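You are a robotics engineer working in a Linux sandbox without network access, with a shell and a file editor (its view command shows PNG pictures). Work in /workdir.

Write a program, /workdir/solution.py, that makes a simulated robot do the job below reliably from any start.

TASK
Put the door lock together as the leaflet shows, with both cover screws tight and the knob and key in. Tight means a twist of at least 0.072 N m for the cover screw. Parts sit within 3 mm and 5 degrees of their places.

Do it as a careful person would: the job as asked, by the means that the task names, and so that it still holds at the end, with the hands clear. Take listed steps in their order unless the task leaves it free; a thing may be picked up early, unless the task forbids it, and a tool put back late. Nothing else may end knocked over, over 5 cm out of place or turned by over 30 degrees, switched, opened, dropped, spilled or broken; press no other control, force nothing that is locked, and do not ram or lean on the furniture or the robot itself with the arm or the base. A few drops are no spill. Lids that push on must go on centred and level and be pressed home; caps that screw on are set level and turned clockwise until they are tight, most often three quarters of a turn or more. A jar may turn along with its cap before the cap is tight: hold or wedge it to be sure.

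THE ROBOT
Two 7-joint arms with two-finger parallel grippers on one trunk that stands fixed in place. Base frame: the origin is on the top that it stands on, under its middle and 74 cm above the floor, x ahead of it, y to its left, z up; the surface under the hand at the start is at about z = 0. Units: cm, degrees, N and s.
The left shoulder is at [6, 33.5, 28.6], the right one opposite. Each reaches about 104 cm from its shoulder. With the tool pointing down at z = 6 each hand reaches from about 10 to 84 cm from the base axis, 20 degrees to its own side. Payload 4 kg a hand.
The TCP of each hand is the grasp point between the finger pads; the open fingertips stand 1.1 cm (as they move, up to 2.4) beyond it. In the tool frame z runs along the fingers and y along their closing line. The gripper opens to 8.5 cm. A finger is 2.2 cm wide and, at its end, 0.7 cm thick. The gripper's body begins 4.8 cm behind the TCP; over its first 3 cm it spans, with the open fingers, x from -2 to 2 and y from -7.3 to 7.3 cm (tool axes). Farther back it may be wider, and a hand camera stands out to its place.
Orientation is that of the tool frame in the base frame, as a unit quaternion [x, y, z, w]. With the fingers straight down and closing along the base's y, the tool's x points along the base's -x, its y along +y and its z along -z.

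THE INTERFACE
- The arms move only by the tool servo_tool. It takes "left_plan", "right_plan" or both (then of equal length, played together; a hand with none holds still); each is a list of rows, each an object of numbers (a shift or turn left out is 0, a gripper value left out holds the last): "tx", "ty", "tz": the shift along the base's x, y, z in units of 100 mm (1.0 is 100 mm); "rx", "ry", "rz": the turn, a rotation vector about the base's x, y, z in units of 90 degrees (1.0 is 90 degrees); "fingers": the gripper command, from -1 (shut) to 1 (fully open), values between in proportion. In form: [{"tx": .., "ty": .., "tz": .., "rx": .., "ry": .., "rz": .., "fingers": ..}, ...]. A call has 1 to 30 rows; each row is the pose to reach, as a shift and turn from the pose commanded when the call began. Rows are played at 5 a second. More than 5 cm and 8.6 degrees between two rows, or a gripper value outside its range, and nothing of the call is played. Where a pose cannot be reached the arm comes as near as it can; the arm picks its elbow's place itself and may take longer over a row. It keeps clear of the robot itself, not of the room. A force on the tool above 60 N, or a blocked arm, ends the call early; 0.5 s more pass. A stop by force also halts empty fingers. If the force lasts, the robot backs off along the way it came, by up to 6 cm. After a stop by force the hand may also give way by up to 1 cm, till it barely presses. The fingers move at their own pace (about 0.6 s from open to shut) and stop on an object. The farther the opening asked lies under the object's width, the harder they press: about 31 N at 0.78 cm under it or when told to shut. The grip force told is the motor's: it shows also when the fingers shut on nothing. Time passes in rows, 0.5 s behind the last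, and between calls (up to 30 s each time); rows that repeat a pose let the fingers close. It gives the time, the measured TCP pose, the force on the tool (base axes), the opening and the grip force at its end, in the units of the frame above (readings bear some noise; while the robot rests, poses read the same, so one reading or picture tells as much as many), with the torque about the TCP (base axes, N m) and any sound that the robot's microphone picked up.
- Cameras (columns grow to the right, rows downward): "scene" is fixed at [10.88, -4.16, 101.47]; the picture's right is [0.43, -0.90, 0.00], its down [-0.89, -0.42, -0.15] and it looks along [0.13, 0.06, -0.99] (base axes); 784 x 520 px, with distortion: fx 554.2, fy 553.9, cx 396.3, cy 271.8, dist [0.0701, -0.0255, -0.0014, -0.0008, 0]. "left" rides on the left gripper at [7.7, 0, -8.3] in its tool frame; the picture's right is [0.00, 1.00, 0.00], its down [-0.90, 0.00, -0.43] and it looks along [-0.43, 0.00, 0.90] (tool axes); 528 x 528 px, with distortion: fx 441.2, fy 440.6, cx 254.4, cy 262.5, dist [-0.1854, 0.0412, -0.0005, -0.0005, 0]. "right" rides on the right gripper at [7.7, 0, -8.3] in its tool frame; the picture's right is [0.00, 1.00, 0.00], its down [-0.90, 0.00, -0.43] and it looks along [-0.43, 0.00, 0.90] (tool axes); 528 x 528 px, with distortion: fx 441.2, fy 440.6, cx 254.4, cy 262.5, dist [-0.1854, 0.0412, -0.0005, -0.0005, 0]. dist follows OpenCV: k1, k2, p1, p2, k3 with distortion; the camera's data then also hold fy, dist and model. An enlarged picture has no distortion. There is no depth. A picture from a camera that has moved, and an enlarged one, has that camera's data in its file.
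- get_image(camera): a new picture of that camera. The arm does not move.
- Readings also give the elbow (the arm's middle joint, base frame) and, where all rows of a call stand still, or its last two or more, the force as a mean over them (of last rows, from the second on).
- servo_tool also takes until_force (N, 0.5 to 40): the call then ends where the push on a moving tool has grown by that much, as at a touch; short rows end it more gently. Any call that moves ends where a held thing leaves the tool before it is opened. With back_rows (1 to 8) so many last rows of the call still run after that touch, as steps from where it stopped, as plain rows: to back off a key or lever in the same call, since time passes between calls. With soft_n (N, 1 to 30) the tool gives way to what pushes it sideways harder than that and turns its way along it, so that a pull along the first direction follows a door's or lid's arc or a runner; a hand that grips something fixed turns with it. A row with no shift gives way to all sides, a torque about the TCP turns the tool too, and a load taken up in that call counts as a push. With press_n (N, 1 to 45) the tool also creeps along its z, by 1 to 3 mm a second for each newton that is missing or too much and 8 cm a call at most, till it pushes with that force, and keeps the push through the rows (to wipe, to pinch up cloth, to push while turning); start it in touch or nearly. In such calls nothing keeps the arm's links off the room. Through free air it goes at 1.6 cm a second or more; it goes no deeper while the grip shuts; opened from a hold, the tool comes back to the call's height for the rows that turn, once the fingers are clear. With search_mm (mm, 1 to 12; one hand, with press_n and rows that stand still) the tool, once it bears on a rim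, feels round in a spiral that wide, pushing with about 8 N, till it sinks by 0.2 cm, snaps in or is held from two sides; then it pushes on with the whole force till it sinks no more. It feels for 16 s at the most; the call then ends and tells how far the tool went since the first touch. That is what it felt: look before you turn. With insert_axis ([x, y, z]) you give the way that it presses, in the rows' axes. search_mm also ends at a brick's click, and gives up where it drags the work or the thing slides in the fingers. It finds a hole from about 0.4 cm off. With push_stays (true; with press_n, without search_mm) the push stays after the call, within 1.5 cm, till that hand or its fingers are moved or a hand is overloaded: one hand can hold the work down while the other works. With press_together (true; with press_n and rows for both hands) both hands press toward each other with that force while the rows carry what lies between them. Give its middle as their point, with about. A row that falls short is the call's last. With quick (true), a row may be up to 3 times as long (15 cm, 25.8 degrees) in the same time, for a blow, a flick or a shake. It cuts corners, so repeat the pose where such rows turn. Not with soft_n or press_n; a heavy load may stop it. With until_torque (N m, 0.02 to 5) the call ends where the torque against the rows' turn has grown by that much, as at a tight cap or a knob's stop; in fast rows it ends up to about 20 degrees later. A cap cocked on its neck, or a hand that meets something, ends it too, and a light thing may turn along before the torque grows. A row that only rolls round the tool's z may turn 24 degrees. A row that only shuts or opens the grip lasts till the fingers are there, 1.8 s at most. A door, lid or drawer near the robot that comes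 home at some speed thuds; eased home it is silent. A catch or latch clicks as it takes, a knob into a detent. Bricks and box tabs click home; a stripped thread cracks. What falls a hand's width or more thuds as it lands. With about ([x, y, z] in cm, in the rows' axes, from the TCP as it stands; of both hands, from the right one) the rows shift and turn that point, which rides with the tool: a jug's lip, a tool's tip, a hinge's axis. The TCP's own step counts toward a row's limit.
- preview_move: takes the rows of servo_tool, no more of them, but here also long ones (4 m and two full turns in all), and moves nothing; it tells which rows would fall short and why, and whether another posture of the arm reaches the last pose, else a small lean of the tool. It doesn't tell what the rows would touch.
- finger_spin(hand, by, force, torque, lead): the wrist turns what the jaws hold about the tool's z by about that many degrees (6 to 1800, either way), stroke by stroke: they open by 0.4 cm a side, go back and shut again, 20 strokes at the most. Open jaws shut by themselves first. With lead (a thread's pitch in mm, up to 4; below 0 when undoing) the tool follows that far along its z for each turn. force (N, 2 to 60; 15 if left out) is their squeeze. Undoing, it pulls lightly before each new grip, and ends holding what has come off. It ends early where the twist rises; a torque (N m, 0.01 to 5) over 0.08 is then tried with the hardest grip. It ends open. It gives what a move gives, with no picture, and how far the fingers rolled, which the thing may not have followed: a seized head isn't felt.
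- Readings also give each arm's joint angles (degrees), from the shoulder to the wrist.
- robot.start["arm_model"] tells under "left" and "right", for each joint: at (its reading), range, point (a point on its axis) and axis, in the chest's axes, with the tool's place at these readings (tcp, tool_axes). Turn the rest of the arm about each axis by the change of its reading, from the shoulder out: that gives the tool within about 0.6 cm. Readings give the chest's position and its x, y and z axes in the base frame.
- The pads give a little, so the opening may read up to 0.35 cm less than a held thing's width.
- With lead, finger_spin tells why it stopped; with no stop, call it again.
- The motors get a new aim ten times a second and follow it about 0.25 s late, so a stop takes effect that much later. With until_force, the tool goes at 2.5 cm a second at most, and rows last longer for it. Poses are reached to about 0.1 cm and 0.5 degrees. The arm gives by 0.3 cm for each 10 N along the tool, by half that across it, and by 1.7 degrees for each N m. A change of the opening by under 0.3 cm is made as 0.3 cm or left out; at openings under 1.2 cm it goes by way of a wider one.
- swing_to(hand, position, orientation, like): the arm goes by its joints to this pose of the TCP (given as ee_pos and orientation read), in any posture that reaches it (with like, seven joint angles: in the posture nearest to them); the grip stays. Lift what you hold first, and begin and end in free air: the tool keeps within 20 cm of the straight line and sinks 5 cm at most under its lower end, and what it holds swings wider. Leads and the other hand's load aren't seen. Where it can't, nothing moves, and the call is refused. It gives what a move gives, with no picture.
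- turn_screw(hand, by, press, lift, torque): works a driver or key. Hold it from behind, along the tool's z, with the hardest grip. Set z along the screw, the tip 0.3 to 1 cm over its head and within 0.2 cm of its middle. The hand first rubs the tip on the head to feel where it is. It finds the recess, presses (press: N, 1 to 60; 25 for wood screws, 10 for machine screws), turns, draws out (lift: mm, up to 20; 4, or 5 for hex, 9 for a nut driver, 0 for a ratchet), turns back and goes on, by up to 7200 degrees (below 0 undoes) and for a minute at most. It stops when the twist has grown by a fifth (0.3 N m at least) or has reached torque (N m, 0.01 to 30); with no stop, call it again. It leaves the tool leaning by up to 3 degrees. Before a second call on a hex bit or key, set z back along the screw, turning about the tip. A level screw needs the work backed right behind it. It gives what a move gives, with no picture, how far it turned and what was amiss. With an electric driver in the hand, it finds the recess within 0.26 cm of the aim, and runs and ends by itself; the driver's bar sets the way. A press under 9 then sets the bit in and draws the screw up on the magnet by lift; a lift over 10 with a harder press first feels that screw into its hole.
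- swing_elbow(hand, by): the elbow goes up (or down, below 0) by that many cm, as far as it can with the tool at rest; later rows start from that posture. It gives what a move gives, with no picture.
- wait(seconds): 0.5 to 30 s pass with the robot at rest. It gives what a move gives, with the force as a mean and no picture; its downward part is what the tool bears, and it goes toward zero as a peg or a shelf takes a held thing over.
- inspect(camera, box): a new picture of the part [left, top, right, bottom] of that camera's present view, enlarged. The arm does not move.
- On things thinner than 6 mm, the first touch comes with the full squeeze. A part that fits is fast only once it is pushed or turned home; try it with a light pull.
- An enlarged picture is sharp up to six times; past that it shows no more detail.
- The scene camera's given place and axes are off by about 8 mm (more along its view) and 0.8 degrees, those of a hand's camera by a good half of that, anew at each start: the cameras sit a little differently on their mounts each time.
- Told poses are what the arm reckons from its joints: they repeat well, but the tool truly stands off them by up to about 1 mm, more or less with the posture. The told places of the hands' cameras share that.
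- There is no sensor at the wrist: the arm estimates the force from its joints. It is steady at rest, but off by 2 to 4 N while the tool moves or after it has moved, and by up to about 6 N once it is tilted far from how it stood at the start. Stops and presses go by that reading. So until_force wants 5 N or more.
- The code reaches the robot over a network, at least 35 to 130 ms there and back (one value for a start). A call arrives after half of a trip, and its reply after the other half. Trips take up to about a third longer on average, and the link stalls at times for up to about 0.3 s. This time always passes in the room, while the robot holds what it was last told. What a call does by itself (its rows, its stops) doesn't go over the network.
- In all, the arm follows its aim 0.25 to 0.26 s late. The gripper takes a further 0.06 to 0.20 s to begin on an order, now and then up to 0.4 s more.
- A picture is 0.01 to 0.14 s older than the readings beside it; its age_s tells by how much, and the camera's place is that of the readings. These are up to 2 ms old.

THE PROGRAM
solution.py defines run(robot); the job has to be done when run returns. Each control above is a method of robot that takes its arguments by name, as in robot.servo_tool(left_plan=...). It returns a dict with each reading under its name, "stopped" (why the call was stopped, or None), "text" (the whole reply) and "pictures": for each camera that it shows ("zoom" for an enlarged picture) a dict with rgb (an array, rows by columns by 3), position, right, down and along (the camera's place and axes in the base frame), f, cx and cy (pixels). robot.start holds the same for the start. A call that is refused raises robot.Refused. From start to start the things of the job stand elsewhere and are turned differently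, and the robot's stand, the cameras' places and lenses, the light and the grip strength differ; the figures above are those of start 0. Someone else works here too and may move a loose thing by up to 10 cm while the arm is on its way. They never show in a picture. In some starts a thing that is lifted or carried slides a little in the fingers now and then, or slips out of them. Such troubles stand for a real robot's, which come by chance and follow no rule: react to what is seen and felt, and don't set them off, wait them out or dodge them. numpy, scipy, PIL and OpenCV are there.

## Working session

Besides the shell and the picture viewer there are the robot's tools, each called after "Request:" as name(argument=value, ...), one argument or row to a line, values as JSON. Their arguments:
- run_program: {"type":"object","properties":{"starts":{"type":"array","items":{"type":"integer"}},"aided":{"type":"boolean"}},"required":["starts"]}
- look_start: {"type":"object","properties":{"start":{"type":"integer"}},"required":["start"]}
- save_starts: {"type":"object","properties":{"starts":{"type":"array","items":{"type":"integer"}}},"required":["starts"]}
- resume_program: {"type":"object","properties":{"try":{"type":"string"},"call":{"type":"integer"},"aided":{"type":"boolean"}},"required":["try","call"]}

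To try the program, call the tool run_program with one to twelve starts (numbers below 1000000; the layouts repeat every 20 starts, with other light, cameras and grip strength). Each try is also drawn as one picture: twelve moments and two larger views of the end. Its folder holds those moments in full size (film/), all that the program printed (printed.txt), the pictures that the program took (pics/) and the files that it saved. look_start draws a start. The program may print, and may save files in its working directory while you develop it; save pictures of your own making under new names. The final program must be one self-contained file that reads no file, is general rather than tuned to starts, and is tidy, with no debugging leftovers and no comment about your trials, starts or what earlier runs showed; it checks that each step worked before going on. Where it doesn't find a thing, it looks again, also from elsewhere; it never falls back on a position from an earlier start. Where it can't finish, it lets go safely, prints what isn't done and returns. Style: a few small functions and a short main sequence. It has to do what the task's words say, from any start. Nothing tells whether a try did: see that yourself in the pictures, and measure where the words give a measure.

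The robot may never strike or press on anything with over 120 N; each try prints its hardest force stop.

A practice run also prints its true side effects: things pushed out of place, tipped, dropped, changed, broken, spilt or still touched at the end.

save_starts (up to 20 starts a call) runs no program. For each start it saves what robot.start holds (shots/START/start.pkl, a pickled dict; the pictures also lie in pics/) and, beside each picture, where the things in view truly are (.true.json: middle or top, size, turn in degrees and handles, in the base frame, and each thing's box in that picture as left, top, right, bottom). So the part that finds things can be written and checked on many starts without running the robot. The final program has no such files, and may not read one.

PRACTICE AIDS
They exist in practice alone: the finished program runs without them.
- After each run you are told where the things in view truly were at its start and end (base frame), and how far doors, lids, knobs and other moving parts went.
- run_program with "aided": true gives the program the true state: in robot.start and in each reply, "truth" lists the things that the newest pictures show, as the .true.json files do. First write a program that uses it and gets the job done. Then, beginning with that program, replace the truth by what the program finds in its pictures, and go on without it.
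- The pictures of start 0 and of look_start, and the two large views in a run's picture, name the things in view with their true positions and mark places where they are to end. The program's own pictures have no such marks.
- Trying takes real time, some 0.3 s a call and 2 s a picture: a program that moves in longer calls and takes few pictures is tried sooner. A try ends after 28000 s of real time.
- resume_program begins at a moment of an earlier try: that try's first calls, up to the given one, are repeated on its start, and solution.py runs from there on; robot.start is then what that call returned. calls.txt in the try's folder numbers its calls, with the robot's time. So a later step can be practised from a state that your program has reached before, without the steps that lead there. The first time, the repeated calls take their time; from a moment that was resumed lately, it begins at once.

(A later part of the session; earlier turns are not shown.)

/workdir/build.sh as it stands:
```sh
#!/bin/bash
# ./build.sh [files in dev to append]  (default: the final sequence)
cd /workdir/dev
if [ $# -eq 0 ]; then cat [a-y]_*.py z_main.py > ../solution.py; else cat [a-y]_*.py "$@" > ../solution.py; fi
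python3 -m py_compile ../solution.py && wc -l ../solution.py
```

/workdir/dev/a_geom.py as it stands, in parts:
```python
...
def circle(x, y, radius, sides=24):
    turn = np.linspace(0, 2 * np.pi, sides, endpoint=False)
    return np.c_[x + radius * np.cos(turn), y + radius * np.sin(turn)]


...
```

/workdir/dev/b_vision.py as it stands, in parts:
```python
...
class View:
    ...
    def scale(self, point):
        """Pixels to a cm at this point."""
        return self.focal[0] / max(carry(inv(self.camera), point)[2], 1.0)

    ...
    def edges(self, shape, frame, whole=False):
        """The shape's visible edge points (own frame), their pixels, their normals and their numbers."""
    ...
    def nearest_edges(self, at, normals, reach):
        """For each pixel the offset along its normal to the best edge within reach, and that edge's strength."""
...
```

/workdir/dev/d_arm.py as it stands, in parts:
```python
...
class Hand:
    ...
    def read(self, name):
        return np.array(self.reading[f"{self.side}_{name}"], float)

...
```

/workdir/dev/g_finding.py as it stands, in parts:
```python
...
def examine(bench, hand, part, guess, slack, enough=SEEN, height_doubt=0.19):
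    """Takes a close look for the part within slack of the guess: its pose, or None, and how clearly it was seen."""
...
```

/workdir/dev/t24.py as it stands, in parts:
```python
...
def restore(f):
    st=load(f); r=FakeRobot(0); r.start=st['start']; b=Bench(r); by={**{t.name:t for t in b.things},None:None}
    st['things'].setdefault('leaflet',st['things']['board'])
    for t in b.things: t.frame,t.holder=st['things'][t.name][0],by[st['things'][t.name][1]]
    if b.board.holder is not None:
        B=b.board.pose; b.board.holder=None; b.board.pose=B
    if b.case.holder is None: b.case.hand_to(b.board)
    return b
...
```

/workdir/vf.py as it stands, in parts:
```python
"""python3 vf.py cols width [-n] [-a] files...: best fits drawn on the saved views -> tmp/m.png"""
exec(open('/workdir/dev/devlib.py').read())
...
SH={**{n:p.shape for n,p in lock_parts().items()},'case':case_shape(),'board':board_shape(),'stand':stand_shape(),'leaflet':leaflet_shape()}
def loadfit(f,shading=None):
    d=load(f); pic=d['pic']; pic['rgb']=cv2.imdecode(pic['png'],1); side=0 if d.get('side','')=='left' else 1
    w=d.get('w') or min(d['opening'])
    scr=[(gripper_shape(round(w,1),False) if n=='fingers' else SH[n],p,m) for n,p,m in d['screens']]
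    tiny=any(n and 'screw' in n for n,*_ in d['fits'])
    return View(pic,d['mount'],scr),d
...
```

```bash
cd /workdir && cat dev/e_parts.py dev/f_bench.py dev/g_finding.py
```

```text
# ---------------------------------------------------------------- the things on the table

class Thing:
    """Something on the table. Its pose, where known, is kept relative to its holder: the board, the case or a hand."""

    def __init__(self, name, shape):
        self.name, self.shape = name, shape
        self.holder, self.frame = None, None
        self.fringe = -0.08

    @property
    def pose(self):
        return self.frame if self.holder is None or self.frame is None else self.holder.pose @ self.frame

    @pose.setter
    def pose(self, frame):
        self.frame = frame if self.holder is None or frame is None else inv(self.holder.pose) @ frame

    def hand_to(self, holder):
        frame, self.holder = self.pose, holder
        self.pose = frame

    @property
    def middle(self):
        return carry(self.pose, self.shape.middle)

    @property
    def skin(self):
        return carry(self.pose, self.shape.skin)


def on_its_side(frame):
    return tilt_of(frame) > 50


@dataclasses.dataclass
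class Hold:
    """A way to grip a part. The pads go to the pinch point, where it is width wide, with their tips depth below it;
    inset moves that point across the pads. The yaws count from the part's x axis, and the hand tilts with the part;
    or they count from another axis, which has to lie level, and the hand stays plumb. roll is how far the part lies
    turned over about its x axis. For a low hold the fingertips feel for the ground. A rough hold serves only to move
    the part to a better place."""
    pinch: tuple
    width: float
    depth: float
    yaws: tuple = (90, 270)
    leans: tuple = (0, 10, -10, 20, -20, 30, -30)
    axis: int = 0
    roll: float = 0.0
    least_tilt: float = 0.0
    inset: float = 0.0
    low: bool = False
    rough: int = 0

    def suits(self, frame):
        lies_right = (not on_its_side(frame @ pose(roll=-self.roll)), abs(frame[2, 1]) < 0.2, on_its_side(frame))
        return lies_right[self.axis] and tilt_of(frame) >= self.least_tilt

    def fits(self, opening):
        less, more = (1.9, 1.0) if self.rough else (0.6, 0.3)
        return max(0.12, self.width - less) < opening < self.width + more

    def headings(self, frame):
        return heading(frame[:, self.axis]) + np.array(self.yaws)

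    def tool(self, frame, yaw, lean):
        """The tool's pose on the part lying at frame, at the possible yaw nearest to the given one."""
        yaw = min(self.headings(frame), key=lambda other: abs(wrap(other - yaw)))
        base = (pose(carry(frame, self.pinch), yaw) if self.axis
                else frame @ pose(self.pinch, roll=-self.roll) @ pose(yaw=yaw - heading(frame[:, 0])))
        sin, cos = np.sin(np.radians(abs(lean))), np.cos(np.radians(lean))
        from_corner = min(1.1, self.depth / (sin + cos if self.low and lean else max(2.5 * sin, 0.01))) + self.inset
        from_tip = (self.depth - from_corner * sin) / cos
        return (base @ pose(pitch=lean) @ DOWN
                @ shift(np.copysign(1, lean) * (1.1 - from_corner), 0, from_tip - fingertip(self.width)))


class Part(Thing):
    """A thing to be handled. It looks the same after a turn by period. seat is its place in the case and home its
    holder on the board; rests are the ways it may lie on the board, the usual one first. It is let go
    drop above its seat, comes there through the offsets in way_in, and may be off by play (level, in height)."""

    def __init__(self, name, shape, seat, holds, period=360, home=None, rests=(np.eye(4),), drop=0.0, way_in=(),
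                 play=(0.25, 0.3)):
        super().__init__(name, shape)
        self.seat, self.holds, self.period, self.home, self.rests = seat, holds, period, home, list(rests)
        self.drop, self.way_in, self.play = drop, way_in, play
        self.tiny, self.flat = shape.radius < 1.3, np.ptp(shape.skin[:, 2]) < shape.radius
        self.hides_lock = self.flat and shape.radius > 8
        self.fringe = self.fringe if self.flat else 0.35
        self.missed = []

    def goals(self):
        """The poses (case frame) in which it may be let go over its seat."""
        return [self.seat @ pose((0, 0, self.drop), turn) for turn in range(0, 360, self.period)]

    def holds_up_to(self, roughest):
        return [hold for hold in self.holds if hold.rough <= roughest]

    def nearest_rest(self, frame):
        return min(self.rests, key=lambda rest: tipped(rest, frame))

    def turn_between(self, frame, other):
        """About the angle between two poses of it, but for a turn that does not show."""
        return np.degrees(norm((frame - other)[:3, 0 if self.period == 360 else 2:3].T).max())

    def has_left(self, frame):
        """Whether it lies so far from this pose that a grip planned there may not suit it."""
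        return norm(carry(self.pose - frame, self.shape.middle)) > 1.2 or self.turn_between(self.pose, frame) > 20

    def turns(self, frame, cell, span=360):
        """Level turns, close enough together for a search in cells of this size."""
        span = min(span, 360 if on_its_side(frame) else self.period)
        radius = norm(((self.shape.skin - self.shape.middle) @ frame[:3, :3].T)[:, :2]).max()
        return np.linspace(-span / 2, span / 2, 1 + 2 * int(np.ceil(np.radians(span) * radius / (4 * cell))))


def lock_parts():
    """The parts in the leaflet's order, and the driver."""
    all_round, along = range(0, 360, 20), (0, 180)
    on_side = functools.partial(Hold, yaws=along, axis=2)
    lengthwise = functools.partial(on_side, (0, 0, 1.1), 2.2, 0.33, leans=(0, 12, -12, 24, -24, 33, -33), low=True)
    by_the_ends = [Hold((0, 1.65, 0.15), 5.1, depth, leans=[0], axis=1, least_tilt=tilt, inset=off, rough=True)
                   for depth, tilt in ((0.45, 0), (0.05, 15), (-0.1, 15), (-0.25, 45)) for off in (0, -0.6, 0.6)]
    parts = [Part("dead bolt", bolt_shape(), shift(*PIVOT, FLOOR),
                  [Hold((0, 8.95, 1.24), 2.58, 0.44),
                   *(Hold((0, y, 0.15), 1.98, 0.14, leans=[0], low=True, rough=True) for y in (4.9, 0.8)),
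                   *(Hold((0, y, 0.84), 2.58, depth, along, axis=1, least_tilt=60, rough=True)
                     for y, depth in ((6.8, 0.6), (8.95, 0))),
                   Hold((0, 8.95, 0.44), 2.58, 0.44, roll=180, rough=True),
                   Hold((0, 7.4, 1.9), 2.58, 0.6, roll=-90, rough=True)],
                  rests=[np.eye(4), pose((0, 0, 1.68), pitch=180), pose((0, 0, 1.29), pitch=90),
                         pose((0, 0, 1.29), pitch=-90), pose((0, 0, 9.2), roll=-90)])]
    parts += [Part(f"lever {n}", lever_shape(), shift(*PIVOT, FLOOR + 0.17 + 0.3 * n),
                   [Hold((0, 2.3, 0.15), 2.2, 0.42), Hold((0, 2.3, 0.15), 2.2, 0.14, leans=[0], low=True),
                    Hold((0, 1.65, 0.15), 5.1, 0.14, along, leans=[0], low=True, rough=True), *by_the_ends,
                    *(Hold((0, y, 0.15), 2.2, 0.14, leans=[0], low=True, rough=2) for y in (0.8, 4))],
                   home=shift(x, 31.05, 0.8), drop=0.4) for n, x in enumerate((4.4, -1.8, -8), 1)]
    parts += [Part("follower", follower_shape(), shift(*HUB, 0.05),
                   [Hold((0, 0, 1.7), 1.8, 0.5, all_round), on_side((0, 0, 1.65), 1.8, 0.6, rough=True)],
                   rests=[np.eye(4), *(pose((0, 0, 0.93), pitch=90) @ pose(yaw=roll) for roll in (-26, 90, 206))]),
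              Part("latch", latch_shape(), shift(HUB[0], -1.96, FLOOR),
                   [Hold((0, 3.65, 0.62), 0.68, 0.35), Hold((0, 0.8, 0.7), 3.72, 0.35, rough=True),
                    Hold((0, 8.8, 1.2), 1.7, 0.6, rough=True)],
                   way_in=[(0.15, -0.8, 1.5), (0.05, -0.1, 1.5), (0, 0, 1.4)]),
              Part("cover", cover_shape(), shift(z=RIM),
                   [Hold((*HUB, 0.85), 2.58, 0.45, (heading(HUB) + 90, heading(HUB) + 270))],
                   home=shift(-6, -19.5, 1.2))]
    parts += [Part(f"screw {n}", screw_shape(), shift(*hole, 1.2),
                   [on_side((0, 0, 2.06), 0.9, 0.44, low=True),
                    on_side((0, 0, 1.96), 1.2, 0.43, yaws=(25, 155, 205, 335), low=True, rough=True),
                    lengthwise(yaws=(70, 90, 110, 250, 270, 290), rough=True),
                    lengthwise(yaws=(40, 55, 125, 140, 220, 235, 305, 320), rough=2),
                    on_side((0, 0, 0.5), 0.5, 0.25, yaws=(0, 25, 155, 180, 205, 335), leans=(0, 20, -20, 33, -33),
                            low=True, rough=3),
                    *(lengthwise(yaws=all_round, leans=leans, inset=inset, rough=3 + round(inset * 2))
                      for leans, inset in (([0], 0.7), ([10, -10], 1.3), ([22, -22], 0.7), ([20, -20], 1.15)))],
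                   period=20, rests=[pose((0, 0, 0.21), pitch=82.7)], drop=0.85, play=(0.5, 0.9))
              for n, hole in enumerate(SCREW_HOLES, 1)]
    parts += [Part("knob", knob_shape(), shift(*HUB, 0.45),
                   [Hold((0, 0, 6), 4.8, 1.4, all_round, leans=(-10, -20, -30, 0)),
                    on_side((0, 0, 6), 4.8, 1.3)], period=90,
                   home=shift(13.5, -4.5, 0.3),
                   rests=[np.eye(4), *(pose((0, 0, 0.47), pitch=72) @ pose(yaw=roll) for roll in range(0, 90, 15))]),
              Part("key", key_shape(), shift(*KEYHOLE, 0.05),
                   [Hold((0, 0, 6.05), 0.42, 1.0, along), on_side((0, 0, 6.05), 2.52, 0.2, low=True)],
                   home=shift(13.7, 4, 0.2), rests=[pose((0, 0, 0.6), roll=side * 94) for side in (1, -1)]),
              Part("driver", driver_shape(), DRIVER_HOME,
                   [Hold((0, 0, 20.2), 4.2, 1.7, [180], leans=[0]), on_side((0, 0, 18), 4.2, 1.2)], home=DRIVER_HOME,
                   rests=[np.eye(4), *(pose((0, 0, 2.1), pitch=90) @ pose(yaw=roll) for roll in (0, 90, 270))])]
    return {part.name: part for part in parts}


# ---------------------------------------------------------------- the workbench

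FAR_ENOUGH = 2.0


class Unfinished(Exception):
    """A step of the job could not be done."""


class Bench:
    """The two hands and what is known of the things on the table."""

    def __init__(self, robot):
        self.hands = [Hand(robot, "left"), Hand(robot, "right")]
        self.parts = lock_parts()
        self.case, self.board = Thing("case", case_shape()), Thing("board", board_shape())
        self.leaflet, stand = Thing("leaflet", leaflet_shape()), Thing("stand", stand_shape())
        stand.pose = np.eye(4)
        self.things = [self.case, self.board, self.leaflet, stand, *self.parts.values()]
        self.landmark = self.case

    def lay_out(self, case_pose):
        """Notes where the case lies, and with it the board and the holders on it."""
        self.board.pose = case_pose
        for thing in (self.case, self.leaflet):
            thing.holder, thing.frame = self.board, np.eye(4)
        for part in self.parts.values():
            part.holder, part.frame = self.board, part.home

    def places_of(self, part):
        """The poses of the part in its seat and in its holder, if it has one."""
        return [thing.pose @ place for thing, place in ((self.case, part.seat), (self.board, part.home))
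                if place is not None]

    def known(self):
        return [thing for thing in self.things if thing.frame is not None]

    def clearance(self, shape, frame, ignore=()):
        """How near a shape at this pose comes to the things."""
        gap, middle = FAR_ENOUGH, carry(frame, shape.middle)
        for thing in self.known():
            if thing not in ignore and norm(thing.middle - middle) < thing.shape.radius + shape.radius + gap:
                between = inv(thing.pose) @ frame
                gap = min(thing.shape.distance(carry(between, shape.skin), gap),
                          shape.distance(carry(inv(between), thing.shape.skin), gap))
        return gap

    def settle(self, part, frame, below=None, way=(0, 0, 1), size=0.7):
        """How far the part has to go from this pose along the way for its core, of this size, to lie on top of the
        things below it."""
        middle, low, high = carry(frame, part.shape.middle), -4.0, 4.0
        core = middle + (carry(frame, part.shape.skin) - middle) * (size, size, 1)
        below = below or [self.case, self.board, *(other for other in self.parts.values() if other.flat)]
        screens = [(thing.shape, thing.pose, -0.01) for thing in below if thing.frame is not None]
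        while high - low > 0.03:
            height = (low + high) / 2
            free = in_sight(core + height * np.array(way), middle + (0, 0, 500), screens, part.shape)
            low, high = (low, height) if len(free) == len(core) else (height, high)
        return high

    def rested(self, part, frame):
        """The nearest pose in which the part rests: on the board, the table or other things, or in its places."""
        def nearby(place):
            turned = pose(yaw=yaw_and_lean(frame @ inv(place) @ DOWN)[0]) @ place
            return shift(*carry(frame - turned, part.shape.middle)[:2]) @ turned

        poses = [nearby(place) for place in self.places_of(part) if norm((place - frame)[:2, 3]) < 1.5]
        for lying in (nearby(self.board.pose @ rest) for rest in part.rests):
            poses += [raised(lying, height) for height in (0, -BOARD_TOP, self.settle(part, lying, size=0.3))]
        return min(poses, key=lambda other: norm(carry(other - frame, part.shape.skin)).max())

    def route(self, hand, end):
        """The poses up, across and down to the end, no higher than what stands in the way asks for."""
        start, load = hand.pose, hand.load
        movers = [(gripper_shape(round(hand.opening, 1)), np.eye(4))] + ([(load.shape, load.frame)] if load else [])
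        for height in np.arange(min(start[2, 3], end[2, 3]), 50, 1.0):
            up, over = (raised(tool, max(0, height - tool[2, 3])) for tool in (start, end))
            across = [up] + hand.way(up, over)
            if all(self.clearance(shape, tool @ frame, [load]) > 1.2 for tool in across for shape, frame in movers):
                break
        return hand.way(start, up) + across + [over] + hand.way(over, end)

    def travel(self, hand, target, opening=None):
        """Takes a hand to the target and tells whether it got there. Where the arm cannot follow the direct way, or
        has far to go with an empty hand, it goes by its joints, high up."""
        if max(hand.strains([target])) > 1.4:
            return False
        far = not hand.load and np.abs(hand.read("joint angles") - hand.posture(target)).max() > 40
        if far or not hand.can_follow(route := self.route(hand, target)):
            hand.swing_above(target)
            if not hand.can_follow(route := self.route(hand, target)):
                return False
        return hand.play(route, opening)

    def bring(self, hand, target):
        """Takes a hand with its load to the target."""
        if not (self.travel(hand, target) or self.travel(hand, target)):
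            raise Unfinished(f"the arm cannot bring the {hand.load.name} to its place")
< truncated lines 274-283 >
...s[hand is self.hands[0]])
        if hand.board_pose is not None:
            self.board.pose, self.case.frame = hand.board_pose, raised(self.case.frame, -self.case.frame[2, 3])

    def screens(self, hand=None):
        """What may stand in the way of a camera: the things, and the fingers of the hand if one is given."""
        fingers = [(gripper_shape(round(hand.opening, 1), with_wrist=False), hand.pose, 0.03)] if hand else []
        return [(thing.shape, thing.pose, thing.fringe) for thing in self.known()] + fingers

    def look(self, hand, points=None, margin=0.5):
        """A view from the hand, enlarged around the points if there are any."""
        return View(hand.picture(points, margin), hand.mount, self.screens(hand))


# ---------------------------------------------------------------- finding things

LOOKOUTS = [(33, 8), (33, 33), (33, -8), (44, -20), (33, -33), (44, 20), (24, 20), (24, -20), (44, 44), (44, -44)]
SEARCH_RANGE = 24
CALIBRATION_VIEWS = [(-100, 30, 24), (-80, -15, 22), (0, 5, 26), (80, -15, 22), (100, 30, 21)]
LEVEL = (0.3, 0.3, 0.3, 1, 1, 2)
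LOOSE = (0.3, 0.3, 0.5, 5, 5, 4)
AT_REST = (0.3, 0.3, 0.08, 0.1, 0.1, 4)
LYING = (0.3, 0.3, 0.005, 0.1, 0.1, 4)
DRIFT = (0.2, 0.2, 0.1, 0.05, 0.05, 0.4)
ON_PIN = (0.04, 0.04, 0.15, 0.1, 0.1, 1.5)
STANDING = (0.08, 0.08, 0.4, 2, 2, 0.1)
GLIMPSED, SEEN, CLEARLY_SEEN = 0.53, 0.62, 0.72


def go_above(bench, x, y):
    """Takes the nearer hand's camera high above this place and returns the hand."""
    hand = bench.hands[int(y < 0)]
    bench.work_with(hand)
    bench.travel(hand, hand.aiming_at(np.array([x, y, 0]), HIGH + 11, 90 * hand.sign, 25.5))
    return hand


def find_case(bench):
    shape = bench.case.shape
    for x, y in LOOKOUTS:
        view = bench.look(go_above(bench, x, y))
        for _, guess in search(shape, view, pose((x, y, BOARD_TOP)), 22, range(0, 360, 3), 0.25, 2):
            found, share = locate(shape, view, [raised(guess, z) for z in (-0.8, 0, 0.8)], 1, [-1.5, 0, 1.5], LEVEL)
            if share > 0.6:
                return bench.lay_out(pose(found[:3, 3], heading(found[:, 0])))
    raise Unfinished("the lock case was not found")


def calibrate(bench, hand):
    """Finds how the camera sits on the hand, and where the case lies, from several views of the case."""
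    bench.work_with(hand)
    case, corners, sights = bench.case, level(rectangle(-5, 5, -7, 7), 1.5), []
    for turn, pitch, distance in CALIBRATION_VIEWS:
        yaw = heading(case.middle - hand.shoulder) + 180 + hand.sign * turn
        hand.play(bench.route(hand, hand.aiming_at(case.middle, distance, yaw, pitch)))
        view = View(hand.picture(), hand.mount)
        found, share = locate(case.shape, view, [raised(case.pose, z) for z in np.linspace(-1.6, 1.6, 9)], 2.5,
                              [-1, 0, 1], LEVEL)
        if share > 0.6:
            sights.append((view.told, carry(inv(view.camera) @ found, corners)))
    if len(sights) < 4:
        raise Unfinished("the case was not seen well enough")

    def misfit(values):
        lying = carry(case.pose @ pose(values[6:9], values[9]), corners)
        return np.ravel([carry(told @ motion(values[:6]), seen) - lying for told, seen in sights])

    values = least_squares(misfit, np.zeros(10)).x
    hand.mount = motion(values[:6])
    bench.board.pose = hand.board_pose = case.pose @ pose(values[6:9], values[9])


def register(bench, hand):
    """Measures anew where the lock lies for this hand in its present posture."""
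    if norm((hand.pose - bench.case.pose)[:2, 3]) > 13:
        return
    landmark, view = bench.landmark, bench.look(hand)
    found, share = best_fit([refine(landmark.shape, view, landmark.pose, DRIFT, 0.12),
                             locate(landmark.shape, view, [landmark.pose], 0.5, [0], DRIFT)])
    if share > 0.55:
        bench.case.pose = found @ inv(landmark.pose) @ bench.case.pose


def fit_lying_screw(shape, view, guess):
    """The pose of a screw that lies about there, and how well its outline, colour and thread bear it out."""
    (_, near), = search(shape, view, guess, 0.4, range(-6, 7, 3), 0.03)
    found, share = refine(shape, view, near, LYING, 0.08)
    (colour, _), = search(shape, view, found, 0.08, [0], 0.08, 1, colour_scores)
    return found, (share + colour) / 2 + 0.45 * share * thread_score(view, found) - 0.07


def recognise(bench, part, view, guess, slack, span):
    """Poses of the part within slack and a span of turns from the guess: each with how well the picture bears it
    out, and with a handicap if it is not a pose at rest."""
    def at_rest(frame):
        resting, ray = bench.rested(part, frame), view.camera[:3, 3] - carry(frame, part.shape.middle)
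        along_ray = shift(*carry(resting - frame, part.shape.middle)[2] * ray[:2] / ray[2])
        return *refine(part.shape, view, along_ray @ resting, AT_REST), 0

    if part.tiny and not on_its_side(guess):
        return [(*refine(part.shape, view, raised(guess, z), STANDING, 0.15), 0) for z in (0, 0.2, 0.4, 0.6)]
    turns = part.turns(guess, 0.08, span)
    if part.tiny:
        return [(*fit_lying_screw(part.shape, view, near), 0) for scoring in (colour_scores, edge_scores)
                for _, near in search(part.shape, view, guess, slack, turns, 0.08, 2, scoring)]
    (_, near), = search(part.shape, view, guess, slack, turns, 0.08)
    leaning = refine(part.shape, view, near, LOOSE)
    if not part.flat:
        rolls = [inv(part.nearest_rest(near)) @ rest for rest in part.rests if on_its_side(rest) and on_its_side(near)]
        return [*(at_rest(near @ roll) for roll in rolls or [np.eye(4)]), (*leaning, 0.25)]
    resting = at_rest(near)
    if max(resting[1], leaning[1]) < CLEARLY_SEEN:
        leaning = rock(part.shape, view, leaning, LOOSE)
    return [resting, at_rest(leaning[0]), (*leaning, 0.1), (*refine(part.shape, view, guess, LOOSE), 0.12)]


def examine(bench, hand, part, guess, slack, enough=SEEN, height_doubt=0.19):
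    """Takes a close look for the part within slack of the guess: its pose, or None, and how clearly it was seen."""
    view = bench.look(hand, carry(guess, part.shape.skin), slack)
    fits = recognise(bench, part, view, guess, slack, 16)
    share, others = max(share - handicap for _, share, handicap in fits), []
    if share < CLEARLY_SEEN or part.name == "follower":
        others += recognise(bench, part, view, guess, slack + 0.5, 360)
    if share > 0.4 and is_wrong_side_up(part, view, best_fit(fits)[0]):
        for roll in (90, 180, 270):
            rolled = guess @ pose(part.shape.middle, pitch=roll) @ shift(*-part.shape.middle)
            others += recognise(bench, part, view, rolled, slack + 0.5, 30)
    fits += [(found, share, handicap + 0.05) for found, share, handicap in others]
    for found, share, _ in sorted(fits, key=lambda fit: fit[2] - fit[1]):
        found = on_its_pin(bench, part, view, found)
        if (share > enough and has_room(bench, part, found) and not is_a_twin(bench, part, found, height_doubt)
                and not is_edge_on(part, view, found) and not is_wrong_side_up(part, view, found)):
            return found, share
    return None, 0.0


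def on_its_pin(bench, part, view, frame):
    """The levers lie alike, one on another. Of one that is seen on their pin, the pose at the height that fits best."""
    seat = bench.case.pose @ part.seat
    if not part.name.startswith("lever") or norm(carry(frame - seat, part.shape.skin)).max() > 0.6:
        return frame
    starts = [raised(seat, height) for height in (-0.3, 0, 0.3)]
    return best_fit(refine(part.shape, view, start, ON_PIN, 0.12, start) for start in starts)[0]


def is_a_twin(bench, part, frame, height_doubt):
    """Whether what was seen at this pose is a known part that looks the same: it is not clearly above that part."""
    offs = [thing.middle - carry(frame, part.shape.middle) for thing in bench.known() if thing is not part]
    return any(norm(off[:2]) < 0.5 and off[2] > -height_doubt for off in offs)


def is_wrong_side_up(part, view, frame):
    """The bolt looks much the same from both sides but for its pin. Whether that speaks against this pose."""
    pin, over = pin_shape(), tilt_of(frame) > 130
    upright = frame @ part.rests[1] if over and part.name == "dead bolt" else frame
    if part.name != "dead bolt" or len(view.edges(pin, upright)[0]) < 20:
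        return False
    _, share = refine(pin, view, upright, (0.1, 0.1, 0.02, 1, 1, 0.1), 0.15)
    return share > 0.3 if over else share < 0.15


def is_edge_on(part, view, frame):
    """Whether a flat part that leans like this would show too little of its face to be told from any straight edge."""
    eye = carry(inv(frame), view.camera[:3, 3]) - part.shape.middle
    return part.flat and abs(eye[2]) < 0.45 * norm(eye) and tipped(part.nearest_rest(frame), frame) > 6


def has_room(bench, part, frame):
    """Whether the part could lie there: in its seat or holder, or else without being inside something."""
    if any(norm((place - frame)[:3, 3]) < 1 for place in bench.places_of(part)):
        return True
    doubtful = [part, bench.leaflet, bench.board, *(other for other in bench.parts.values() if other.tiny)]
    return (bench.clearance(part.shape, frame, doubtful) > (-0.2 if part.tiny else -0.4)
            and bench.settle(part, frame, [bench.board]) < 0.7)


def matches(bench, part, view, rest, reach):
    """The scores and poses of the best matches for a part that lies like this, within reach below the camera."""
    cell, found = min(0.2, 0.1 + 0.02 * part.shape.radius), []
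    tall = np.ptp(carry(rest, part.shape.skin)[:, 2]) > 1.2 * part.shape.radius
    tiles = 3 if tall and reach > 12 else 1
    for tile in itertools.product((2 * np.arange(tiles) + 1 - tiles) * reach / tiles, repeat=2):
        offset = view.camera[:2, 3] + tile - carry(rest, part.shape.middle)[:2]
        found += search(part.shape, view, shift(*offset, bench.board.pose[2, 3]) @ rest, reach / tiles,
                        part.turns(rest, cell), cell, reach // 2 // tiles ** 2 + 1,
                        colour_scores if part.tiny else edge_scores)
    return [(score, frame) for score, frame in found if score > (0.55 if part.tiny else 0.15)]


def ways_to_lie(part, astray):
    """The poses to try for a part, each with how far from the camera. A part that has gone astray may lie on any
    side, on top of other things or, if it is flat, against them."""
    sides = part.rests if part.period == 360 else part.rests[:2]
    rests = sides + [raised(rest, 2) for rest in sides] if astray else sides[:1]
    if part.name == "dead bolt":
        rests += [pose((0, 0, -1), roll=12), pose((0, 0, 1.2), roll=-15)]
    leaning = itertools.product((1, 3), range(-75, 76, 25), (-20, 0, 20)) if astray and part.flat else []
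    return ([(rest, SEARCH_RANGE) for rest in rests]
            + [(pose((0, 0, z), 0, pitch, roll) @ shift(*-part.shape.middle), 10) for z, pitch, roll in leaning])


def candidates(bench, part, view, astray):
    """Likely poses of a part, the best first and one for each place."""
    eye, places = view.camera[:3, 3], []
    found = [fit for rest, reach in ways_to_lie(part, astray) for fit in matches(bench, part, view, rest, reach)]
    yield from (home for home in bench.places_of(part)[1:] if norm(home[:2, 3] - eye[:2]) < SEARCH_RANGE)
    for _, frame in sorted(found, key=lambda fit: -fit[0]):
        ray = eye - carry(frame, part.shape.middle)
        height = bench.settle(part, frame, None if astray else [bench.board], ray / ray[2])
        frame = shift(*height * ray / ray[2]) @ frame
        skin = carry(frame, part.shape.skin)
        if (abs(height) < 1.3 and not is_edge_on(part, view, frame) and (astray or has_room(bench, part, frame))
                and all(norm(skin - other).max() > 0.3 for other in places)
                and len(in_sight(skin, eye, view.screens, part.shape)) > 0.4 * len(skin)):
            places.append(skin)
            yield frame


def sightings(bench, hand, part, picture, astray):
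    """Examines the likely places of a part in the hand's picture: poses and how clearly it was seen, the best first."""
    seen, view = [], View(picture, hand.mount, bench.screens(hand))
    view.ignore_known_edges()
    for guess in itertools.islice(candidates(bench, part, view, astray), 8 if astray or part.tiny else 4):
        found, share = examine(bench, hand, part, guess, 0.8, height_doubt=1.0)
        if found is not None:
            seen.append((found, share))
            if share > (0.85 if astray and part.flat else CLEARLY_SEEN):
                break
    return sorted(seen, key=lambda sighting: -sighting[1])


def survey(bench):
    """Looks over the table from one place after another till all parts are found, or no place is left."""
    for x, y in LOOKOUTS:
        if all(part.frame is not None for part in bench.parts.values()):
            return
        hand, unseen = go_above(bench, x, y), []
        picture = hand.picture()
        for part in sorted(bench.parts.values(), key=lambda part: part.tiny):
            if part.tiny and part.frame is not None and not has_room(bench, part, part.pose):
                part.frame = None
            if part.frame is None and not (part.tiny and any(other.tiny for other in unseen)):
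                part.pose = next((found for found, _ in sightings(bench, hand, part, picture, astray=False)), None)
                unseen += [part] * (part.frame is None)


def look_closely(bench, hand, part, guess):
    """Looks for a part at this pose from near by, from up to three sides: its pose, or None."""
    middle = carry(guess, part.shape.middle)
    views = [hand.aiming_at(middle, distance, heading(middle - hand.shoulder) + 180 + hand.sign * turn, 10)
             for distance in (21, 28, 36) for turn in (-90, 90, 0)]
    free = [tool for tool in views
            if max(hand.strains([tool])) < 1 and bench.clearance(gripper_shape(FULL_OPENING), tool) > 1.5]
    for tool in free[:3]:
        bench.travel(hand, tool, FULL_OPENING)
        register(bench, hand)
        found, _ = examine(bench, hand, part, guess, 1.0)
        if found is not None:
            return found
    return None


def look_for(bench, part, lookouts):
    """Finds a part that has gone astray, from one place after another. What is in doubt gets a close look, or two."""
    refuted = []
    for x, y in lookouts:
        hand = go_above(bench, x, y)
        for found, share in sightings(bench, hand, part, hand.picture(), astray=True)[:3]:
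            middle = carry(found, part.shape.middle)
            if sum(norm(middle - other) < 1 for other in refuted) < 2:
                sure = share > CLEARLY_SEEN and not part.flat
                part.pose = found if sure else look_closely(bench, hand, part, found)
                if part.frame is not None:
                    return
                refuted.append(middle)
    raise Unfinished(f"the {part.name} was not found")
```

```bash
cd /workdir && cat dev/t63.py dev/t24.py && grep -n "def knob_shape" -A14 dev/c_shapes.py && cat dev/b_vision.py | sed -n 1,250p
```

```text
import sys,os; sys.argv=['x']
exec(open('/workdir/dev/t24.py').read().rsplit("if __name__",1)[0])
exec(open('/workdir/vf.py').read().split("if __name__")[0].replace("exec(open('/workdir/dev/devlib.py').read())",""))
b=restore('runs/048_start45/state_tightening.pkl'); p=b.parts['knob']; p.frame=None
SHP={id(s):n for n,s in SH.items()}; MINE={t.name:t.shape for t in b.things}
for n in (597,608,609,633,649,664,676,691,701,712,738,780,785,831,867,889,900,927,951,956,966,991,1002,1003,1044,1059,1080,1190):
    v,d=loadfit(f'runs/048_start45/fits/{n}_ex0.pkl'); b.case.pose=d['case']; b.look=lambda *a:v
    v.screens=[(MINE.get(SHP.get(id(s)),s),q,m) for s,q,m in v.screens]
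    g=d['fits'][1][1]; t=time.time()
    F,s=examine(b,b.hands[0],p,g,0.8,0.3)
    print(n,'%.2f'%max(f[3] for f in d['fits']),None if F is None else (carry(inv(b.case.pose)@F,(0,0,6)).round(1),round(heading(F[:,2])),round(heading(F[2])%90)),round(s,2),'%.1fs'%(time.time()-t))
exec(open('/workdir/dev/t10.py').read().split("if __name__")[0])
def restore(f):
    st=load(f); r=FakeRobot(0); r.start=st['start']; b=Bench(r); by={**{t.name:t for t in b.things},None:None}
    st['things'].setdefault('leaflet',st['things']['board'])
    for t in b.things: t.frame,t.holder=st['things'][t.name][0],by[st['things'][t.name][1]]
    if b.board.holder is not None:
        B=b.board.pose; b.board.holder=None; b.board.pose=B
    if b.case.holder is None: b.case.hand_to(b.board)
    return b
def show(b,n,tag=''):
    p=b.parts[n]; t=time.time(); m=next_move(b,p)
    print(tag,n,(inv(b.case.pose)@p.pose)[:2,3].round(1),m and (m.goal[:2,3].round(1),m.hand.side,[id(x) for x in p.holds].index(id(m.hold)),np.round([m.yaw,m.lean,m.opening,m.cost],1)),round(time.time()-t,1))
if __name__=='__main__':
    b=restore('runs/030_start2/state_cover.pkl'); show(b,'screw 1'); show(b,'screw 2')
    b=restore('runs/030_start5/state_screw1.pkl'); show(b,'screw 2')
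    b=restore('runs/030_start7/state_follower.pkl'); show(b,'latch')
    b=restore('runs/030_start4/state_findingtheparts.pkl'); show(b,'dead bolt'); b.parts['dead bolt'].frame=pose((-16.58,6.75,-1.05),125); show(b,'dead bolt')
    for n in list(b.parts)[1:]: show(b,n); b.parts[n].frame=b.parts[n].seat
115:def knob_shape():
116-    shape = Shape(0.12)
117-    shape.prism(rectangle(-0.4, 0.4, -0.4, 0.4), 0, 3.26)
118-    shape.post(0, 0, 1.1, 3.26, 3.6, rims=[3.26])
119-    shape.slab(circle(0, 0, 0.8, 10), 3.6, 4.4)
120-    shape.ball((0, 0, 6), (2.4, 2.4, 1.7))
121-    return shape
122-
123-
124-def spindle_shape():
125-    """The end of the knob's square spindle, as far as the hand that holds the knob sees it."""
126-    shape, corners = Shape(0.04), rectangle(-0.4, 0.4, -0.4, 0.4)
127-    shape.loop(corners, 0)
128-    for x, y in corners:
129-        shape.line((x, y, 0), (x, y, 1))


# ---------------------------------------------------------------- seeing

def in_sight(points, eye, screens, shape):
    """The numbers of those points (base frame) of a shape that no other of the screens hides from the eye."""
    keep = np.arange(len(points))
    for screen, place, margin in screens:
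        if screen is not shape:
            keep = keep[~screen.hides(carry(inv(place), points[keep]), carry(inv(place), eye), margin)]
    return keep


class View:
    """One picture, with its camera and the things known to stand in the way."""

    def __init__(self, picture, mount=np.eye(4), screens=()):
        self.picture, self.mount, self.screens = picture, mount, list(screens)
        self.told = np.eye(4)
        self.told[:3] = np.c_[picture["right"], picture["down"], picture["along"], picture["position"]]
        self.focal = np.array([picture["f"], picture.get("fy", picture["f"])])
        self.centre = np.array([picture["cx"], picture["cy"]])
        self.lens = picture.get("dist")
        self.rgb = picture["rgb"]
        self.size = np.array(self.rgb.shape[1::-1])
        smooth = cv2.GaussianBlur(self.rgb.astype(np.float32), (0, 0), 0.9)
        self.slopes = [cv2.Sobel(smooth, cv2.CV_32F, *d, ksize=3, scale=1 / 8) for d in ((1, 0), (0, 1))]
        self.noise = float(np.median(norm(self.slopes[0])))
        self.by_direction = None

    @property
    def camera(self):
        return self.told @ self.mount

    def turned_by(self, frame):
        """The same picture in a world that is moved by this frame."""
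        other = copy.copy(self)
        other.told = frame @ self.told
        other.screens = [(shape, frame @ place, margin) for shape, place, margin in self.screens]
        return other

    def ignore_known_edges(self):
        """Wipes the edges of the things that are known to be there from what later searches go by."""
        unknown = np.ones(self.rgb.shape[:2], np.uint8)
        for shape, place, _ in self.screens:
            radius = round(0.16 * self.scale(place[:3, 3]))
            for pixel in self.edges(shape, place)[1].round().astype(int).tolist():
                cv2.circle(unknown, pixel, radius, 0, -1)
        self.by_direction = [strength * unknown for strength in self.direction_maps()]

    def pixels(self, points, frame=np.eye(4)):
        return self.project(carry(inv(self.camera) @ frame, points))

    def project(self, points):
        flat = points[..., :2] / np.maximum(points[..., 2:], 0.1)
        if self.lens is not None:
            k1, k2, p1, p2, _ = self.lens
            x, y = flat[..., 0], flat[..., 1]
            r2 = np.minimum(x * x + y * y, 1.2)
            grow = 1 + k1 * r2 + k2 * r2 * r2
            flat = np.stack([x * grow + 2 * p1 * x * y + p2 * (r2 + 2 * x * x),
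                             y * grow + 2 * p2 * x * y + p1 * (r2 + 2 * y * y)], axis=-1)
        return flat * self.focal + self.centre

    def scale(self, point):
        """Pixels to a cm at this point."""
        return self.focal[0] / max(carry(inv(self.camera), point)[2], 1.0)

    def shows(self, pixels, border=3):
        return ((pixels > border) & (pixels < self.size - 1 - border)).all(axis=-1)

    def edges(self, shape, frame, whole=False):
        """The shape's visible edge points (own frame), their pixels, their normals and their numbers."""
        eye = carry(inv(frame), self.camera[:3, 3])
        points, tangents = shape.all_edges(eye)
        at = self.pixels(points, frame)
        along = self.pixels(points + 0.01 * tangents, frame) - at
        keep = np.flatnonzero((whole | self.shows(at)) & (norm(along) > 0.003 * self.scale(frame[:3, 3])))
        keep = keep[~shape.hides(points[keep], eye)]
        if not whole:
            keep = keep[in_sight(carry(frame, points[keep]), self.camera[:3, 3], self.screens, shape)]
        along = along[keep] / norm(along[keep])[:, None]
        return points[keep], at[keep], np.c_[-along[:, 1], along[:, 0]], keep

    def strength(self, slope):
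        slope = np.maximum(slope - 1.5 * self.noise, 0)
        return slope / (slope + 4.0)

    def nearest_edges(self, at, normals, reach):
        """For each pixel the offset along its normal to the best edge within reach, and that edge's strength."""
        if not len(at):
            return np.zeros(0), np.zeros(0)
        offsets = np.arange(-np.ceil(reach) - 1, np.ceil(reach) + 1.1, 0.5)
        grid = (at[:, None] + offsets[:, None] * normals[:, None]).astype(np.float32)
        gx, gy = (cv2.remap(g, grid, None, cv2.INTER_CUBIC) for g in self.slopes)
        nx, ny = normals[:, 0, None, None], normals[:, 1, None, None]
        across, along = norm(gx * nx + gy * ny), norm(gy * nx - gx * ny)
        left, middle, right = across[:, :-2], across[:, 1:-1], across[:, 2:]
        worth = self.strength(middle - 1.5 * along[:, 1:-1]) * (middle >= left) * (middle > right)
        best = (worth * np.exp(-1.5 * (offsets[1:-1] / reach) ** 2)).argmax(axis=1)
        left, middle, right, worth = (a[np.arange(len(at)), best] for a in (left, middle, right, worth))
        fine = np.clip(0.25 * (right - left) / np.maximum(2 * middle - left - right, 1e-6), -0.25, 0.25)
        return offsets[1 + best] + fine, worth

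    def direction_maps(self):
        """Edge strength in each of twelve directions."""
        if self.by_direction is None:
            gx, gy = self.slopes
            xx, xy, yy = (gx * gx).sum(2), (gx * gy).sum(2), (gy * gy).sum(2)
            double = np.arctan2(2 * xy, xx - yy)
            strength = self.strength(np.sqrt(np.hypot(xx - yy, 2 * xy)))
            self.by_direction = [strength * np.exp(4 * (np.cos(double - k * np.pi / 6) - 1)).astype(np.float32)
                                 for k in range(12)]
        return self.by_direction


def balance(normals):
    """Weights for edge points that keep the most common direction from outvoting the others."""
    double = (normals @ (1, 1j)) ** 2
    weights = np.exp(3 * np.outer(double, double[::len(double) // 60 + 1].conj()).real).sum(axis=1) ** -0.6
    return weights / weights.sum()


def level_grid(middle, cells, cell):
    steps = cell * np.arange(-cells, cells + 1)
    return np.stack(np.broadcast_arrays(middle[0] + steps[:, None], middle[1] + steps, middle[2]), axis=-1)


def edge_scores(shape, view, frames, cells, cell):
    """How well the picture's edges fit the shape at each of the frames, for each level shift."""
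    middle, eye = carry(frames[0], shape.middle), view.camera[:3, 3]
    outlines = [view.edges(shape, frame, whole=cells * cell > 3) for frame in frames]
    scores = np.zeros((len(frames), 2 * cells + 1, 2 * cells + 1), np.float32)
    if min(len(points) for points, *_ in outlines) < 8:
        return scores
    middle[2], patterns = np.median(carry(frames[0], outlines[0][0])[:, 2]), []
    for frame, (points, _, normals, _) in zip(frames, outlines):
        some = np.linspace(0, len(points) - 1, min(len(points), 120)).astype(int)
        rays = carry(frame, points[some]) - eye
        flat = np.clip((eye - middle + rays * (middle[2] - eye[2]) / np.minimum(rays[:, 2:], -0.1))[:, :2], -20, 20)
        patterns.append(((flat / cell).round().astype(int), normals[some]))
    rim = max(np.abs(spots).max() for spots, _ in patterns)
    grid = view.pixels(level_grid(middle, cells + rim, cell)).astype(np.float32)
    spread = np.ones((2 * round(0.6 * cell * view.scale(middle)) + 1,) * 2, np.uint8)
    maps = np.array([cv2.remap(cv2.dilate(m, spread), grid, None, cv2.INTER_LINEAR) for m in view.direction_maps()])
    maps -= 0.8 * maps.mean(axis=0)
    for score, (spots, normals) in zip(scores, patterns):
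        ways = (heading(normals.T) / 15).round().astype(int) % 12
        for (i, j), way, weight in zip(spots + rim, ways, np.float32(balance(normals))):
            score += weight * maps[way, i:i + len(score), j:j + len(score)]
    return scores


def colour_scores(shape, view, frames, cells, cell):
    """How well a small steel shape stands out from the ground at each of the frames, for each level shift."""
    middle, eye, rim = carry(frames[0], shape.middle), view.camera[:3, 3], int((shape.radius + 0.6) / cell)
    pixels, patch = view.pixels(level_grid(middle, cells + rim, cell)), level_grid(middle, rim, cell)
    sharp = cv2.blur(view.rgb, (max(1, round(cell * view.scale(middle))) | 1,) * 2)
    rgb = cv2.remap(sharp, pixels.astype(np.float32), None, cv2.INTER_LINEAR, borderMode=cv2.BORDER_REPLICATE)
    light = rgb.mean(axis=2, keepdims=True) + 15
    tint = np.float32(np.dstack([rgb / light * 100, 16 * np.log(light)]))
    grounds = [median_filter(tint, round(6 / cell), mode="nearest", axes=axis) for axis in (0, 1)]
    odd, grey = norm(tint - grounds).min(axis=0) ** 2, np.clip((60 - tint[..., 0] + tint[..., 2]) / 25, 0, 1)
    odd, scores = grey * odd / (odd + 30), []
    for frame in frames:
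        inside, close, around = (shape.hides(carry(inv(frame), patch.reshape(-1, 3)), carry(inv(frame), eye), margin)
                                 .reshape(patch.shape[:2]) for margin in (-0.03, 0.1, 0.5))
        ring = around & ~close
        scores.append(cv2.filter2D(odd, -1, np.float32(inside / inside.sum() - 1.3 * ring / ring.sum())))
    return (np.array(scores) * view.shows(pixels))[:, rim:-rim, rim:-rim]


def thread_score(view, frame):
    """How clearly, from 0 to 1, the shank of a screw at this pose shows ridges that the ground beside it does not."""
    facing = frame @ pose(yaw=heading(carry(inv(frame), view.camera[:3, 3])))
    strips = [[(0.2, middle + y, z) for y in (-0.07, -0.035, 0, 0.035, 0.07) for middle in (0, -0.4, 0.4)]
              for z in np.arange(0.25, 1.55, 0.0125)]
    rgb = cv2.remap(view.rgb, np.float32(view.pixels(np.array(strips), facing)), None, cv2.INTER_LINEAR)
    light = np.log(rgb.reshape(-1, 5, 3, 3).mean(axis=(1, 3)) + 15)
    shank, *beside = np.median(abs(light[6:] - 2 * light[3:-3] + light[:-6]), axis=0)
    return np.clip(50 * (shank - sum(beside)), 0, 1)


def search(shape, view, start, radius, turns, cell, count=1, scoring=edge_scores):
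    """The best places of a shape when it is shifted level from start and turned about its middle: (score, pose)."""
    middle, cells = carry(start, shape.middle), int(np.ceil(radius / cell))
    frames = [pose(middle, turn) @ shift(*-middle) @ start for turn in turns]
    scores, found, gap = scoring(shape, view, frames, cells, cell), [], round(1 / cell)
    for _ in range(count):
        k, i, j = np.unravel_index(scores.argmax(), scores.shape)
        found.append((scores[k, i, j], shift(cell * (i - cells), cell * (j - cells)) @ frames[k]))
        scores[:, max(0, i - gap):i + gap + 1, max(0, j - gap):j + gap + 1] = -1
    return found


def refine(shape, view, frame, doubt, reach=0.2, pivot=None):
    """Moves a shape onto the edges in the picture; doubt is the spread to expect of its shift and turn about the
    pivot. Returns the pose and the share of the visible edges that it meets."""
    pivot = shift(*carry(frame, shape.middle)) if pivot is None else pivot
    from_pivot, values, doubt = inv(pivot) @ frame, np.zeros(6), np.array(doubt, float)
    scale = view.scale(pivot[:3, 3])
    for span in np.maximum(np.geomspace(reach, 0.03, 9) * scale, 1.5):
        frame, *nudged = (pivot @ motion(values + nudge) @ from_pivot for nudge in 1e-3 * np.eye(7, 6, -1))
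        points, at, normals, _ = view.edges(shape, frame)
        if len(points) < 12:
            return frame, 0.0
        offsets, worth = view.nearest_edges(at, normals, span)
        rates = 1e3 * np.array([((view.pixels(points, other) - at) * normals).sum(axis=1) for other in nudged])
        weights = balance(normals)
        pull = rates * 60 * weights * worth / (1 + (offsets / (0.35 * span)) ** 2) ** 2 / (0.33 * span) ** 2
        values += np.linalg.solve(pull @ rates.T + np.diag(doubt ** -2), pull @ offsets - values / doubt ** 2)
    met = (worth > 0.2) & (np.abs(offsets) < max(0.04 * scale, 1.0))
    return pivot @ motion(values) @ from_pivot, weights[met].sum() * min(1, len(points) / max(25, 0.12 * len(shape.lines)))


def best_fit(fits):
    return max(fits, key=lambda fit: fit[1])


def locate(shape, view, starts, radius, turns, doubt):
    """Searches around each of the starts and refines what it finds: the best pose and its share."""
    cell = min(0.1, shape.radius / 25)
    found = [search(shape, view, start, radius, turns, cell)[0][1] for start in starts]
    return best_fit(refine(shape, view, frame, doubt, max(2 * cell, 0.1)) for frame in found)


def locate_face_on(shape, view, frame, radius, turns, doubt):
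    """Like locate, but searches across the line of sight and turns about it; the doubt is in the camera's axes."""
    upright = pose(roll=180) @ inv(view.camera)
    view = view.turned_by(upright)
    starts = [search(shape, view, upright @ frame, radius, [turn], 0.025)[0][1] for turn in turns]
    found, share = best_fit(refine(shape, view, start, doubt, 0.05) for start in starts)
    return inv(upright) @ found, share


def rock(shape, view, fit, doubt):
    """Tries to better a poor fit with the shape tipped each way, and nearer to or farther from the camera."""
    for size in (1.0, 0.5):
        frame, share = fit
        if not 0.25 < share < 0.75:
            break
        middle = carry(frame, shape.middle)
        ray = (middle - view.camera[:3, 3]) / norm(middle - view.camera[:3, 3])
        starts = [shift(*(middle + size * depth * ray)) @ motion([0, 0, 0, *(size * tip @ frame[:3, :2].T)])
                  @ shift(*-middle) @ frame
                  for depth, tip in itertools.product((-0.8, 0, 0.8), 12 * np.r_[np.eye(2), -np.eye(2), [(0, 0)]])]
        fit = best_fit([fit, locate(shape, view, starts, 0.8, [0], doubt)])
    return fit
```

```bash
cd /workdir && cat vf.py && ./build.sh && cat > dev/t64.py <<'E'
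import sys,os; sys.argv=['x']
exec(open('/workdir/dev/t24.py').read().rsplit("if __name__",1)[0])
exec(open('/workdir/vf.py').read().split("if __name__")[0].replace("exec(open('/workdir/dev/devlib.py').read())",""))
b=restore('runs/048_start45/state_tightening.pkl'); p=b.parts['knob']; p.frame=None
SHP={id(s):n for n,s in SH.items()}; MINE={t.name:t.shape for t in b.things}
ims=[]
for n in (597,608,633,664,691,738):
    v,d=loadfit(f'runs/048_start45/fits/{n}_ex0.pkl'); b.case.pose=d['case']; b.look=lambda *a:v
    v.screens=[(MINE.get(SHP.get(id(s)),s),q,m) for s,q,m in v.screens]
    g=d['fits'][1][1]; t=time.time()
    F,s=examine(b,b.hands[0],p,g,0.8,0.3)
    print(n,s)
    if F is None: continue
    pts,at,nor,_=v.edges(p.shape,F)
    sc=v.scale(F[:3,3]); off,w=v.nearest_edges(at,nor,max(0.03*sc,1.5))
    met=(w>0.2)&(abs(off)<max(0.04*sc,1))
    im=v.rgb.copy()
    for a,m in zip(at,met): cv2.circle(im,(int(a[0]),int(a[1])),1,(0,255,0) if m else (255,0,0),-1)
    ims.append(cv2.resize(im,(520,520)))
while len(ims)<6: ims.append(np.zeros((520,520,3),np.uint8))
cv2.imwrite('tmp/m.png',np.vstack([np.hstack(ims[:3]),np.hstack(ims[3:])])[...,::-1])
E
python3 dev/t64.py
```

```text
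"""python3 vf.py cols width [-n] [-a] files...: best fits drawn on the saved views -> tmp/m.png"""
exec(open('/workdir/dev/devlib.py').read())
from mont import montage
SH={**{n:p.shape for n,p in lock_parts().items()},'case':case_shape(),'board':board_shape(),'stand':stand_shape(),'leaflet':leaflet_shape()}
def loadfit(f,shading=None):
    d=load(f); pic=d['pic']; pic['rgb']=cv2.imdecode(pic['png'],1); side=0 if d.get('side','')=='left' else 1
    w=d.get('w') or min(d['opening'])
    scr=[(gripper_shape(round(w,1),False) if n=='fingers' else SH[n],p,m) for n,p,m in d['screens']]
    tiny=any(n and 'screw' in n for n,*_ in d['fits'])
    return View(pic,d['mount'],scr),d
if __name__=='__main__':
    ims=[]; a=sys.argv[3:]
    for f in [x for x in a if x[0]!='-']:
        v,d=loadfit(f); best={}
        for n,st,F,s in d['fits']:
            if n and s>best.get(n,(0,-1))[1]: best[n]=(F,s)
        im=overlay(v,[] if '-n' in a else [(SH[n],F) for n,(F,s) in best.items()],2)
        cv2.putText(im,f.split('/')[-1][:-4]+' '+' '.join(f'{s:.2f}' for F,s in best.values()),(5,40),0,1.3,(0,255,255),3); ims.append(im)
    montage(ims,'tmp/m.png',int(sys.argv[1]),int(sys.argv[2]))
1953 ../solution.py
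597 0.6047166288637382
608 0.6544614100623773
633 0.7048113850276452
664 0.5222634783164299
691 0.7151064505248074
738 0.5687235224257597
```

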